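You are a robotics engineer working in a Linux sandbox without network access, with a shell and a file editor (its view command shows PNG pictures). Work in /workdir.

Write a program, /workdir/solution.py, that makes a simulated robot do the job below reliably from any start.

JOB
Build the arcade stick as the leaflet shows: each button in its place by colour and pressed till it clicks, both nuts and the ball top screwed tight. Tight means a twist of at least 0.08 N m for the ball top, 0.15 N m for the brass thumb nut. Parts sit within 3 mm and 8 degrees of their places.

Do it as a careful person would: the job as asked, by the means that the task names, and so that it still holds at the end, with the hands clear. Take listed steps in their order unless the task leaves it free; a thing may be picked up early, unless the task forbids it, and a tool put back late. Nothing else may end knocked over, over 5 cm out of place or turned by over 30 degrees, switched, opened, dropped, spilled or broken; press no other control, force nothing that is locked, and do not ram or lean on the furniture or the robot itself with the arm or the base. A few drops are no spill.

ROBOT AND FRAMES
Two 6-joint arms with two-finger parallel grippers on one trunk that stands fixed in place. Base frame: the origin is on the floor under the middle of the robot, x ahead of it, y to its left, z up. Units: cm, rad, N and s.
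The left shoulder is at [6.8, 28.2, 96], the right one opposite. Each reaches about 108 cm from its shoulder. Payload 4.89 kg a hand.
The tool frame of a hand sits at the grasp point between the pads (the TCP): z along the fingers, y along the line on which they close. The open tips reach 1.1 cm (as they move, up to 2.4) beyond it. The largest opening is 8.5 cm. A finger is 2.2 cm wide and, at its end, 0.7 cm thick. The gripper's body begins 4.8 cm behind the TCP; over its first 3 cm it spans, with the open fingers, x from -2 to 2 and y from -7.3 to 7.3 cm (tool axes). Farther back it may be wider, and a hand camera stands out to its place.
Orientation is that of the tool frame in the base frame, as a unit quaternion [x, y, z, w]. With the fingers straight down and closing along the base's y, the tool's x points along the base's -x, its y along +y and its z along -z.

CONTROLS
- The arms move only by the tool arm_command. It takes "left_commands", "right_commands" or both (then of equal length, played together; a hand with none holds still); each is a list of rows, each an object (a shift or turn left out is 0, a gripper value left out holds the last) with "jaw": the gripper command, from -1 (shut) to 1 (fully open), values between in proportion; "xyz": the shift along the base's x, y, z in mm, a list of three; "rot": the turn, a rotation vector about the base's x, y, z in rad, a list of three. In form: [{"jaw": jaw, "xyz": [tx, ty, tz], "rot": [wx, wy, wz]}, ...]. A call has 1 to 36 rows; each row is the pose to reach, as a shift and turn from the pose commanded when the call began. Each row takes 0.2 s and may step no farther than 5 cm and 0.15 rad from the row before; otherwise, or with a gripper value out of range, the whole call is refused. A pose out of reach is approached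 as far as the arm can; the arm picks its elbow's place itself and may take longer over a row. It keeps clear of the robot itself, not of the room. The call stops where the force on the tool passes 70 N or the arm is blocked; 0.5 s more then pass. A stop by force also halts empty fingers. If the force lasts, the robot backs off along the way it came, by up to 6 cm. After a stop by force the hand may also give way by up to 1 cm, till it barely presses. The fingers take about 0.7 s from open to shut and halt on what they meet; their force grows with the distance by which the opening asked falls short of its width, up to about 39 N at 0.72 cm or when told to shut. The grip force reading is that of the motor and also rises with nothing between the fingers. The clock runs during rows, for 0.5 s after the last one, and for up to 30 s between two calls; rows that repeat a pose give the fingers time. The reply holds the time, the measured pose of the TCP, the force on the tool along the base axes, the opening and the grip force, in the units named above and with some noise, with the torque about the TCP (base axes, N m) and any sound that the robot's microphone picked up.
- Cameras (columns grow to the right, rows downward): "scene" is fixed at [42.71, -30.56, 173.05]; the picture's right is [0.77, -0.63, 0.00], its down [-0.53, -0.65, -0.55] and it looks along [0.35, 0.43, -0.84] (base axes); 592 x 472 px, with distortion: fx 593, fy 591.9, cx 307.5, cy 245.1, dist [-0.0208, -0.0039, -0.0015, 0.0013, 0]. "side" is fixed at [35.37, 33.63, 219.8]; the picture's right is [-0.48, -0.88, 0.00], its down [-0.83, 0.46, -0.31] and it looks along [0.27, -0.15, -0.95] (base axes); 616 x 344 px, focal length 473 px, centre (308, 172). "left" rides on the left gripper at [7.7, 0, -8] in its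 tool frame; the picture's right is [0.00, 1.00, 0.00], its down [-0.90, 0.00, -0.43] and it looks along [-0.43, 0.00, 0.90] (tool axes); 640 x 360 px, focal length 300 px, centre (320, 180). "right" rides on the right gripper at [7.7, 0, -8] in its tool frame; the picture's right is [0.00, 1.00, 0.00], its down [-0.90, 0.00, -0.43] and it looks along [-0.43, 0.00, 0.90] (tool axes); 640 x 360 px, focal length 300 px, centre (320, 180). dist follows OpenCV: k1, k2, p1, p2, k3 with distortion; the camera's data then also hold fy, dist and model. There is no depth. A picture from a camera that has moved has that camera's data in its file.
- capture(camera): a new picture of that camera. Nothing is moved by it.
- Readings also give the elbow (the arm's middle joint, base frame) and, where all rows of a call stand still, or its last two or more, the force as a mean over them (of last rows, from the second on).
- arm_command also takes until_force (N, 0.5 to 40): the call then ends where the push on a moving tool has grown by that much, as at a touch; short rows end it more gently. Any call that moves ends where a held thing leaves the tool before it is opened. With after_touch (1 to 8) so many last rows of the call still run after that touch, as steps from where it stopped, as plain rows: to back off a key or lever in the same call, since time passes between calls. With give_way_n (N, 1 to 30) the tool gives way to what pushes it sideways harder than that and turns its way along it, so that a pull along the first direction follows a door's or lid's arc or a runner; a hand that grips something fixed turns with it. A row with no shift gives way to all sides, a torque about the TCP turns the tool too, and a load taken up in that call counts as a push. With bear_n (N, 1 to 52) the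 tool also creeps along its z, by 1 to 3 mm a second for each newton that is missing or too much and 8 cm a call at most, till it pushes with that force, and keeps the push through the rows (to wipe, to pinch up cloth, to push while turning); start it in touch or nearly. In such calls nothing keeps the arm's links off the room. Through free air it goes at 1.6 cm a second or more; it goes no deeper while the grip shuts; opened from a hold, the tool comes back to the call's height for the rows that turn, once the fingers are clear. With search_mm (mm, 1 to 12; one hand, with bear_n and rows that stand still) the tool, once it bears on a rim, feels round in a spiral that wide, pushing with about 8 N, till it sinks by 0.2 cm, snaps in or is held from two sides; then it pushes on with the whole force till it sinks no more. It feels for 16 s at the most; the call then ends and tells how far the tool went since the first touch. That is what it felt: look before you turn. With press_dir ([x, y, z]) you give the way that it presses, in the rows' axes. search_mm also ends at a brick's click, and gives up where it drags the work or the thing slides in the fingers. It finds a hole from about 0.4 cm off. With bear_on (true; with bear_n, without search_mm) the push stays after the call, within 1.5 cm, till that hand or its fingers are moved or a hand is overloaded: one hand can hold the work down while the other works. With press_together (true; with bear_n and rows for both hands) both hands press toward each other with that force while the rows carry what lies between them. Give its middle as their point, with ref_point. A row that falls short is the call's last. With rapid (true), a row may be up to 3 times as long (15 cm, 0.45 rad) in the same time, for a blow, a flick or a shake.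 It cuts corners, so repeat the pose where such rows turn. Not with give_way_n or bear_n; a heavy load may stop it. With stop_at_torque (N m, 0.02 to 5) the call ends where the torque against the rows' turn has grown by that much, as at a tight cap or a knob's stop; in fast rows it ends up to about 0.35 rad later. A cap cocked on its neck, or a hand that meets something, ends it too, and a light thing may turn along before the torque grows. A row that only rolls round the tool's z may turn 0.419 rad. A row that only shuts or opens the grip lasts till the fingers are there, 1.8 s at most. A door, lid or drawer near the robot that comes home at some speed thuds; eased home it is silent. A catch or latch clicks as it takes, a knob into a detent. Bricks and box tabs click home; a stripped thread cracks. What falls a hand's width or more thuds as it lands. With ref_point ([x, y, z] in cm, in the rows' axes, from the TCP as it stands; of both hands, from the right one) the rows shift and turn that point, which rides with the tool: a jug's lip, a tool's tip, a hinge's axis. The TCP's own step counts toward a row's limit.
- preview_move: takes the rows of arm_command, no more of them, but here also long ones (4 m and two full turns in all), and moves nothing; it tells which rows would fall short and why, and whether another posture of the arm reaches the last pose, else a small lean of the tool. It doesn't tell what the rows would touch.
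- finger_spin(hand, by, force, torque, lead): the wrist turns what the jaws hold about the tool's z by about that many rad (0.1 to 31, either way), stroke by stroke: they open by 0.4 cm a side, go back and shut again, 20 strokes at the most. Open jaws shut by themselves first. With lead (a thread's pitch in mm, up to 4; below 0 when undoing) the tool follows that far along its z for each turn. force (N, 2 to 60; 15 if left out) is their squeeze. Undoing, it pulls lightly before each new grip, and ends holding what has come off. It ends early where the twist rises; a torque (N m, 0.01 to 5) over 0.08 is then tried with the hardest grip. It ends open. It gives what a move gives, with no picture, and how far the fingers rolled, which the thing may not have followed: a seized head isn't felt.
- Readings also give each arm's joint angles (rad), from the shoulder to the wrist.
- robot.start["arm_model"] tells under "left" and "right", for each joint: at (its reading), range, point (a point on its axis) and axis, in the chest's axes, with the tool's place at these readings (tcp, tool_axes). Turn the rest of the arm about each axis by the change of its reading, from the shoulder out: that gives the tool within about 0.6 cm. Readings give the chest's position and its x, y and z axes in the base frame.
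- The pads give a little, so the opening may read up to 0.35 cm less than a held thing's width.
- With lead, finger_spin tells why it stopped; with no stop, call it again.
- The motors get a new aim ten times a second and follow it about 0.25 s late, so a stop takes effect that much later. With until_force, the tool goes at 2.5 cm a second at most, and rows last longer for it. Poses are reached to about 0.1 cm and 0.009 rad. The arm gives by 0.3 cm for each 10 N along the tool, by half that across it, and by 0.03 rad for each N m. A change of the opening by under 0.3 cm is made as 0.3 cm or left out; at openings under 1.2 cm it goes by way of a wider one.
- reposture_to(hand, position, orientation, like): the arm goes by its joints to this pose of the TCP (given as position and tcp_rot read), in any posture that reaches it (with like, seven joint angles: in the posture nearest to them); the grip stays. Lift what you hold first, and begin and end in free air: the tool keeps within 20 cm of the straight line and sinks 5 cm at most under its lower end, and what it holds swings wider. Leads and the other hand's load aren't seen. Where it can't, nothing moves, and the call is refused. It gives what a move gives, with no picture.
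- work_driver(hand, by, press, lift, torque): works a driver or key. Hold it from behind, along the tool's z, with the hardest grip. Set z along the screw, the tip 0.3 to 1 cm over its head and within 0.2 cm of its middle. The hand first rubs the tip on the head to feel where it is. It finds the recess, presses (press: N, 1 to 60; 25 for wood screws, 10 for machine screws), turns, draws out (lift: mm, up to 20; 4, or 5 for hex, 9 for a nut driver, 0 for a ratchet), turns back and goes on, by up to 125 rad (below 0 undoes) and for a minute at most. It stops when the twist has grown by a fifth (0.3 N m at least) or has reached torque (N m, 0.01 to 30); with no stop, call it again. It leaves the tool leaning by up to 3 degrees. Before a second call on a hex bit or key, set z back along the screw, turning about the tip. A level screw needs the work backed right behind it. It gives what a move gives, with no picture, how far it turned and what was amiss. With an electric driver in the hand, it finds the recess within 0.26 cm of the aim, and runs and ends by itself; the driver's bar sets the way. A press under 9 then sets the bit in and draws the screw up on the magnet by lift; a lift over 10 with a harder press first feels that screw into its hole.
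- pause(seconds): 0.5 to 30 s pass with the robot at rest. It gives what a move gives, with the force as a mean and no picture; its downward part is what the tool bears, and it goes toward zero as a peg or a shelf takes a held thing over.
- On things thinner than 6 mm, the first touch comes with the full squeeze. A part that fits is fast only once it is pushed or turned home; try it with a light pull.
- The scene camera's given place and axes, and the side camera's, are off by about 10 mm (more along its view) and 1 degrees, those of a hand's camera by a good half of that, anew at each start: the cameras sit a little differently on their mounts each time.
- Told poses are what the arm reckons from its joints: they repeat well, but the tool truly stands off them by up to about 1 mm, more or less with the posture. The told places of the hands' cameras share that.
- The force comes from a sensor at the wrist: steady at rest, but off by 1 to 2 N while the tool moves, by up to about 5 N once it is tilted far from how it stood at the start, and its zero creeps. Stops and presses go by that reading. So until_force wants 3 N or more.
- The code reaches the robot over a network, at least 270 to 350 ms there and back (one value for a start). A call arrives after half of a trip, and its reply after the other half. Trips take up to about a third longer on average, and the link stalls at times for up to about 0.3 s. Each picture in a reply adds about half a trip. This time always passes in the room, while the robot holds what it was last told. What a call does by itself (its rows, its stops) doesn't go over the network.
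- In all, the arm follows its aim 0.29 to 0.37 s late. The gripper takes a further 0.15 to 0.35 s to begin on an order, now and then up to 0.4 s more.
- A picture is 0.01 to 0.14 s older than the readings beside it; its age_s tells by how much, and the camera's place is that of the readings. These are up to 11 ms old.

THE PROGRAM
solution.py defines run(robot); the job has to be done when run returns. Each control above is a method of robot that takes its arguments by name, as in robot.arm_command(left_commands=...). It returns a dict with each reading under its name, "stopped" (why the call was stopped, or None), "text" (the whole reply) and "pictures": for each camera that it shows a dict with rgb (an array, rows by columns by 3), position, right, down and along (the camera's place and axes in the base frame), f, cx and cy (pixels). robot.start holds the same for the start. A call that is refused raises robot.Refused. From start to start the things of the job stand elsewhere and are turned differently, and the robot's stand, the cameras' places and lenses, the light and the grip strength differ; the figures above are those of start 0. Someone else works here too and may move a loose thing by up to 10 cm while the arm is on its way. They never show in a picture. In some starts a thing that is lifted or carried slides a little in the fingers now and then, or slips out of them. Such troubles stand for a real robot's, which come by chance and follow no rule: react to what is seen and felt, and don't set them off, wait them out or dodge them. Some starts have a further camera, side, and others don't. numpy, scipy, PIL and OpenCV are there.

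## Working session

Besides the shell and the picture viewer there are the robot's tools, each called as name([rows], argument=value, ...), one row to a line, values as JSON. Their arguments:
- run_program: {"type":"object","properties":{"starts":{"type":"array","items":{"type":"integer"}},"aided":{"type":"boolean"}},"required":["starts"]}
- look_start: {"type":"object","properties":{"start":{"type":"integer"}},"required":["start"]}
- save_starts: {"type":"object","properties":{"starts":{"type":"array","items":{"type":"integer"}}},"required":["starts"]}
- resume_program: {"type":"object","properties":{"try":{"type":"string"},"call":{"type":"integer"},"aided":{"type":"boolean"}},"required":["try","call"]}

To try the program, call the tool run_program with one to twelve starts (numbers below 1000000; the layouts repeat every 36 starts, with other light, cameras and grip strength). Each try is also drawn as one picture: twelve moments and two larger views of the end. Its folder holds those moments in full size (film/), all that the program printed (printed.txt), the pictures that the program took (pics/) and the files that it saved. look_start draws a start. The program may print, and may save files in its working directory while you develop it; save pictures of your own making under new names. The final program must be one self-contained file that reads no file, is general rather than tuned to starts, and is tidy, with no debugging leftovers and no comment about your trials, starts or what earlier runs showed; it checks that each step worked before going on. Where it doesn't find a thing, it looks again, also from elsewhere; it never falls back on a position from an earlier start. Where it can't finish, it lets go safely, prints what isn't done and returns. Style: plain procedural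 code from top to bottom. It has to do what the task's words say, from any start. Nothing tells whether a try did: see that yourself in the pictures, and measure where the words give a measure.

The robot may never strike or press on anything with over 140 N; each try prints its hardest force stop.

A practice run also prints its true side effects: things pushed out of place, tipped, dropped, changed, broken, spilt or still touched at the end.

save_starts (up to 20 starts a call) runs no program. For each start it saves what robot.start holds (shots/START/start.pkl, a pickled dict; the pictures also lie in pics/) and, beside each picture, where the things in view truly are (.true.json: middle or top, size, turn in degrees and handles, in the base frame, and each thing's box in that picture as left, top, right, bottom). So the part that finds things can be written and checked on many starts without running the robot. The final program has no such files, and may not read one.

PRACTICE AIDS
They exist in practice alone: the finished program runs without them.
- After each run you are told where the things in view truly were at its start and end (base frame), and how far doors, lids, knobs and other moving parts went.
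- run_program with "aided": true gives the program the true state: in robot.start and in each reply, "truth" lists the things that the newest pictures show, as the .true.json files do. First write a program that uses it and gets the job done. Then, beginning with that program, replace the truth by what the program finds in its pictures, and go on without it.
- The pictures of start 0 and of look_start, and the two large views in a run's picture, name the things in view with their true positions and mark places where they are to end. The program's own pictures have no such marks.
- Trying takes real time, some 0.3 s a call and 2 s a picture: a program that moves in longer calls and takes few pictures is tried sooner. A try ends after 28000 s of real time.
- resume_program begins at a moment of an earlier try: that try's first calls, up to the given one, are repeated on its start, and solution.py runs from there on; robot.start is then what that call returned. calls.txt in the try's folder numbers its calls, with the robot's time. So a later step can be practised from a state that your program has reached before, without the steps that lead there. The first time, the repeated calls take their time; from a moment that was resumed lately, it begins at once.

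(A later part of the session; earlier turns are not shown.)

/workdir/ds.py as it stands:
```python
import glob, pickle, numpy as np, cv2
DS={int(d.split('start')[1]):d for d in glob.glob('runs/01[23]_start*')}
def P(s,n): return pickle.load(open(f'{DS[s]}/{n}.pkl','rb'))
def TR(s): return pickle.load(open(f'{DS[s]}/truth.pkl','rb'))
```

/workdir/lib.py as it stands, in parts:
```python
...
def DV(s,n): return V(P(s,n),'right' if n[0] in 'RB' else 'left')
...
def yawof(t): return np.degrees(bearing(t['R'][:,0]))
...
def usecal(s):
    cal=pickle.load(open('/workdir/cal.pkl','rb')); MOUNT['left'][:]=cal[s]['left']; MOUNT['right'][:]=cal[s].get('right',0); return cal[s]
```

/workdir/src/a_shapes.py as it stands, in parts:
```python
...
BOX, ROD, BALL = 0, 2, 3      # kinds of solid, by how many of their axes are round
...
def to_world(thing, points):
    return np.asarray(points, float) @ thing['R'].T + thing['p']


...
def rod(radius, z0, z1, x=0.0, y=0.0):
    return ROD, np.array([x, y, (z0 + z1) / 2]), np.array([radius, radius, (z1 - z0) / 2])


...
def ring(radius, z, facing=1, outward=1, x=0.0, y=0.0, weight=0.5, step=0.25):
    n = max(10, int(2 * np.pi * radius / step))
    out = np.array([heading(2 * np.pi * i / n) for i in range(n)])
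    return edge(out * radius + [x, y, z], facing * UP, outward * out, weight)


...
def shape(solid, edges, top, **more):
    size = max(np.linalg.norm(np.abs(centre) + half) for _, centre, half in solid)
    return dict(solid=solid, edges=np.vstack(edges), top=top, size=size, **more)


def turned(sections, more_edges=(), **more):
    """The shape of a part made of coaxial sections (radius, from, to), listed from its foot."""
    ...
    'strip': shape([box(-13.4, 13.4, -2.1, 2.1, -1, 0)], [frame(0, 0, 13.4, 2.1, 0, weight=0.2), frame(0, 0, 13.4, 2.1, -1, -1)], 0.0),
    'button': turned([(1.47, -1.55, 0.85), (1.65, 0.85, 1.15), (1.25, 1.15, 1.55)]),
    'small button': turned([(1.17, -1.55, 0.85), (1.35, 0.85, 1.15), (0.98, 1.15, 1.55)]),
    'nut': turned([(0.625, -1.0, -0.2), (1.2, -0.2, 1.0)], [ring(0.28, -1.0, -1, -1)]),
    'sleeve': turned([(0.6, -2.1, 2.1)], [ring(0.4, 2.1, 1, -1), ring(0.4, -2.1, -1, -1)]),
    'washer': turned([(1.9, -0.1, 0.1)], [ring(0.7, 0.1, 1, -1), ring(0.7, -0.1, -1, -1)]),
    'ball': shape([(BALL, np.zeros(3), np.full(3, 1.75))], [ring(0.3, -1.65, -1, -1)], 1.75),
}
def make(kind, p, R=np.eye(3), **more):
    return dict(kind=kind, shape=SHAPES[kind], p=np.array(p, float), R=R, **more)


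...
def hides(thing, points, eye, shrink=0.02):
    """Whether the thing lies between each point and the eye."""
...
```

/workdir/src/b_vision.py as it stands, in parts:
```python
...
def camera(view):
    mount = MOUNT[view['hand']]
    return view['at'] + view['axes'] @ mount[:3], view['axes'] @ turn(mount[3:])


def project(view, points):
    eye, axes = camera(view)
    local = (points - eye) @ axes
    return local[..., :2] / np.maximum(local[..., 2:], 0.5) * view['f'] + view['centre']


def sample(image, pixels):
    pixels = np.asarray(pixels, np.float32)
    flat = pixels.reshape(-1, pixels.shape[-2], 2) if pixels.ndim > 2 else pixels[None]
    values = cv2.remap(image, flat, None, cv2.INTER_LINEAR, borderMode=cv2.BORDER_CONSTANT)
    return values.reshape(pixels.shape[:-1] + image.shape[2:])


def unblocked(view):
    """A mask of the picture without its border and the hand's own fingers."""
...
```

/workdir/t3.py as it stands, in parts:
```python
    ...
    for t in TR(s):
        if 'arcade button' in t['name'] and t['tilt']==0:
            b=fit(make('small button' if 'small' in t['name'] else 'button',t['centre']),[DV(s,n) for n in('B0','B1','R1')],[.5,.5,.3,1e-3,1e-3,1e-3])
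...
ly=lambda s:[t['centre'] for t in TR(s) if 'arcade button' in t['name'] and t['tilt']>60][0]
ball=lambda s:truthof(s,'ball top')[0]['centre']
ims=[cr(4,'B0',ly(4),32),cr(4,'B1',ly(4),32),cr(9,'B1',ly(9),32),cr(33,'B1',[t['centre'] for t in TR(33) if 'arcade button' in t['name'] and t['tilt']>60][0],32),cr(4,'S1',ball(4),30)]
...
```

View /workdir/v/a.png

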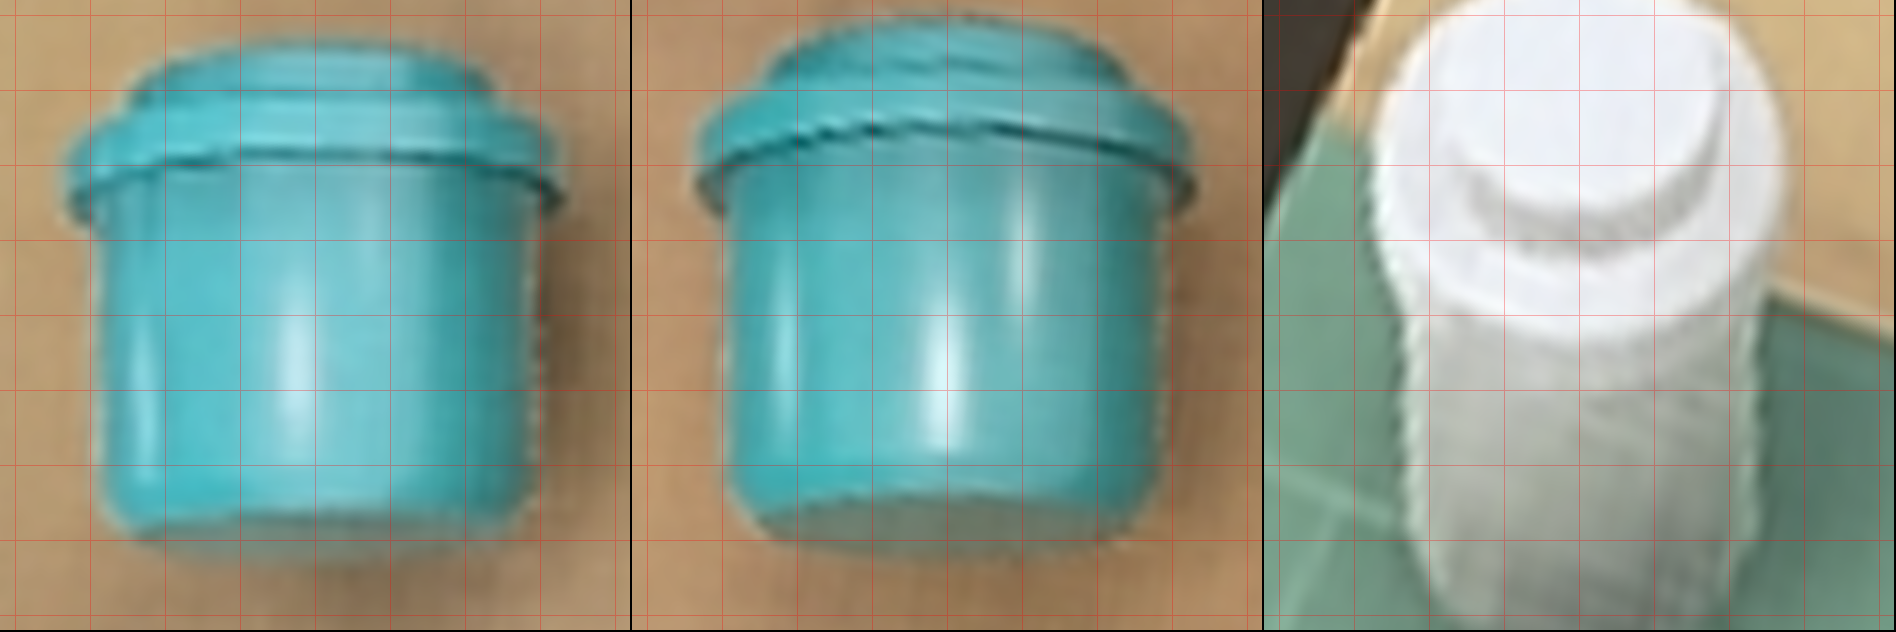

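```bash
cd /workdir && python3 - <<'E'
s=open('src/a_shapes.py').read()
a=s.index("    'button': turned("); b=s.index("    'nut': turned(")
s=s[:a]+"""    'button': turned([(1.27, -1.5, -1.28), (1.46, -1.28, 0.7), (1.65, 0.7, 1.07), (1.25, 1.07, 1.45)]),
    'small button': turned([(0.97, -1.5, -1.28), (1.16, -1.28, 0.7), (1.35, 0.7, 1.07), (0.95, 1.07, 1.45)]),
"""+s[b:]
s=s.replace("shape([(BALL, np.zeros(3), np.full(3, 1.75))], [ring(0.3, -1.65, -1, -1)], 1.75)","shape([(BALL, np.zeros(3), np.full(3, 1.75)), rod(0.9, -1.76, -1.4)],\n                  [ring(0.32, -1.76, -1, -1, weight=1, step=0.1), ring(0.9, -1.76, -1, weight=0.3)], 1.75)")
open('src/a_shapes.py','w').write(s)
E
cat > t4.py <<'E'
from lib import *
def matcol(v):
    b=cv2.resize(v['light'],None,fx=.25,fy=.25,interpolation=cv2.INTER_AREA).reshape(-1,3); l=np.log(b+.004)
    c=np.c_[l[:,0]-l[:,1],l[:,2]-l[:,1]]; m=(c[:,0]<-.2)&(c[:,0]>-1.0)&(c[:,1]<0)&(c[:,1]>-1)&(b[:,1]>.08)
    return np.median(b[m],0),m.mean()
for s in (3,10,25):
    for n in 'R0 R1 B0 B1 L0 L1 P0 P1 U0 C0 S0 S1 S2 F0'.split():
        m,f=matcol(DV(s,n)); print(n,'%.2f %.2f %.2f'%(m[1],*np.log(m[[0,2]]/m[1])),end=' | ')
    print()
D={}
def pix(v,t,sh=.15):
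    c=project(v,t['p']); g=np.stack(np.meshgrid(np.arange(-50,50),np.arange(-50,50)),-1).reshape(-1,2)+c.round()
    eye,ax=camera(v); far=eye+np.c_[(g-v['centre'])/300,np.ones(len(g))]@ax.T*90
    g=g[hides(t,far,eye,sh)]
    if len(g)==0: return np.zeros((0,3))
    g=g[sample(unblocked(v),g)>.99]
    return sample(cv2.GaussianBlur(v['light'],(0,0),.8),g)/matcol(v)[0] if len(g) else np.zeros((0,3))
for s in sorted(DS):
    if s==9: continue
    cal=usecal(s); VS={n:DV(s,n) for n in 'B0 B1 R1 S0 S1 S2 L1 U0 P0 C0'.split()}
    for t in TR(s):
        k={'arcade button':'button','small arcade button':'small button','ball top':'ball','shaft sleeve':'sleeve','dust washer':'washer'}.get(t['name'])
        if not k or t['tilt']: continue
        vs=[VS[n] for n in(('B0','B1','R1') if 'button' in k else('S0','S1','S2','L1'))]
        b=fit(make(k,t['centre']),vs,[.3,.3,.1,1e-3,1e-3,1e-3])
        px=np.vstack([pix(v,b,.08 if k=='washer' else .15) for v in vs])
        if len(px)<50: continue
        if k=='button':
            m=np.log(np.median(px,0)); k='purple' if m[2]>m[1]+.5 else 'teal' if m[0]<m[1] else 'orange' if m[0]-m[1]>1.2 else 'yellow'
        D.setdefault(k,[]).append(px)
    c=make('case',*cal['case']); st=make('strip',*cal['strip'])
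    def area(name,ns,P):
        for n in ns:
            v=VS[n]; g=project(v,P); g=g[sample(unblocked(v),g)>.99]
            if len(g): D.setdefault(name,[]).append(sample(cv2.GaussianBlur(v['light'],(0,0),.8),g)/matcol(v)[0])
    r=np.random.rand(1500,3)
    area('strip',('S0','S1','S2'),to_world(st,(r-.5)*[26,3.6,0]))
    area('case',('C0','B0','R1','S1'),to_world(c,(r-.5)*[27,1.4,0]+[0,8.1,0])); area('case',('C0','B0','R1','S1'),to_world(c,(r-.5)*[27,0,4.5]+[0,-9*np.sign(-yawof(c)),-2.6]))
    area('table',('B1','R1'),r*[30,7,0]+[st['p'][0]-3,st['p'][1]-52,75]); area('table',('B0','B1','R1'),r*[5,30,0]+[st['p'][0]+31,st['p'][1]-48,75])
    area('mat',('B0','S0','S1','U0'),r*[34,86,0]+[st['p'][0]-7,st['p'][1]-41,75.6])
for s,n,p in [(4,'S1',None)]: pass
pickle.dump(D,open('col.pkl','wb'))
W=1500;im=np.full((1000,W,3),255,np.uint8)
col=dict(purple=(200,0,150),teal=(200,200,0),orange=(0,130,255),yellow=(0,220,220),ball=(0,0,255),sleeve=(0,0,0),washer=(90,90,90),strip=(120,160,200),case=(20,60,110),table=(60,110,170),mat=(60,170,60)); col['small button']=(255,150,150)
for k in ['mat','case','strip','table']+[k for k in D if k not in('mat','case','strip','table')]:
    px=np.vstack(D[k]); px=px[np.random.rand(len(px))<5000/len(px)]*[.58,1,.66]/3.5; l=np.log(px+.01)
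    x,y=l[:,0]-l[:,1],l[:,2]-l[:,1]; print(k,len(D[k]),'r-g',np.percentile(x,[5,50,95]),'b-g',np.percentile(y,[5,50,95]),'max',np.percentile(px.max(1),[5,50,95]))
    for a,b in zip(x,y): cv2.circle(im,(int(700+a*280),int(350-b*220)),1,col[k],-1)
for a in np.arange(-3,3.1,.5): cv2.line(im,(int(700+a*280),0),(int(700+a*280),1000),(200,200,200)); cv2.line(im,(0,int(350-a*220)),(W,int(350-a*220)),(200,200,200)); cv2.putText(im,'%.1f'%a,(int(700+a*280),12),0,.5,0);cv2.putText(im,'%.1f'%a,(0,int(350-a*220)),0,.5,0)
cv2.imwrite('v/a.png',im)
E
python3 t4.py
```

```text
R0 0.26 -0.60 -0.36 | R1 0.28 -0.57 -0.35 | B0 0.22 -0.60 -0.35 | B1 0.30 -0.59 -0.33 | L0 0.25 -0.64 -0.35 | L1 0.19 -0.67 -0.34 | P0 0.20 -0.63 -0.34 | P1 0.28 -0.64 -0.34 | U0 0.21 -0.66 -0.35 | C0 0.20 -0.63 -0.33 | S0 0.18 -0.67 -0.33 | S1 0.21 -0.66 -0.34 | S2 0.20 -0.63 -0.34 | F0 0.27 -0.67 -0.31 | 
R0 0.32 -0.49 -0.53 | R1 0.32 -0.48 -0.53 | B0 0.26 -0.47 -0.52 | B1 0.30 -0.48 -0.52 | L0 0.50 -0.40 -0.51 | L1 0.45 -0.43 -0.52 | P0 0.40 -0.38 -0.50 | P1 0.40 -0.43 -0.50 | U0 0.39 -0.41 -0.51 | C0 0.34 -0.38 -0.50 | S0 0.34 -0.41 -0.49 | S1 0.43 -0.42 -0.52 | S2 0.39 -0.40 -0.51 | F0 0.63 -0.44 -0.46 | 
R0 0.38 -0.35 -0.56 | R1 0.40 -0.33 -0.57 | B0 0.39 -0.34 -0.57 | B1 0.41 -0.36 -0.57 | L0 0.44 -0.52 -0.44 | L1 0.41 -0.54 -0.46 | P0 0.42 -0.49 -0.45 | P1 0.36 -0.54 -0.46 | U0 0.54 -0.53 -0.45 | C0 0.35 -0.52 -0.46 | S0 0.33 -0.55 -0.44 | S1 0.39 -0.54 -0.47 | S2 0.32 -0.51 -0.46 | F0 0.39 -0.58 -0.39 | 
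mat 44 r-g [-0.586 -0.476  0.705] b-g [-0.784 -0.402 -0.055] max [0.044 0.287 0.786]
case 79 r-g [0.08  0.536 0.735] b-g [-0.81  -0.611 -0.336] max [0.036 0.138 0.475]
strip 33 r-g [0.057 0.478 1.613] b-g [-0.788 -0.596 -0.039] max [0.098 0.477 0.82 ]
table 55 r-g [-0.575  0.364  0.522] b-g [-0.769 -0.643 -0.184] max [0.251 0.448 0.681]
sleeve 9 r-g [-0.392 -0.057  0.38 ] b-g [-0.435 -0.233 -0.003] max [0.001 0.017 0.106]
washer 11 r-g [0.002 0.055 0.412] b-g [-0.572 -0.036  0.012] max [0.063 0.116 0.478]
orange 15 r-g [0.45  0.722 0.989] b-g [-1.588 -1.072 -0.736] max [0.099 0.715 0.94 ]
yellow 26 r-g [-0.025  0.198  0.563] b-g [-2.149 -1.335 -0.689] max [0.092 0.652 0.883]
purple 22 r-g [-0.018  0.525  0.686] b-g [0.236 0.764 0.968] max [0.059 0.384 0.498]
small button 22 r-g [-0.226  0.006  0.075] b-g [-0.504 -0.117  0.04 ] max [0.095 0.577 0.881]
teal 14 r-g [-2.024 -1.467 -0.852] b-g [-0.257 -0.023  0.039] max [0.083 0.349 0.499]
ball 7 r-g [1.337 2.125 2.351] b-g [-0.577 -0.435 -0.137] max [0.249 0.538 0.806]
```

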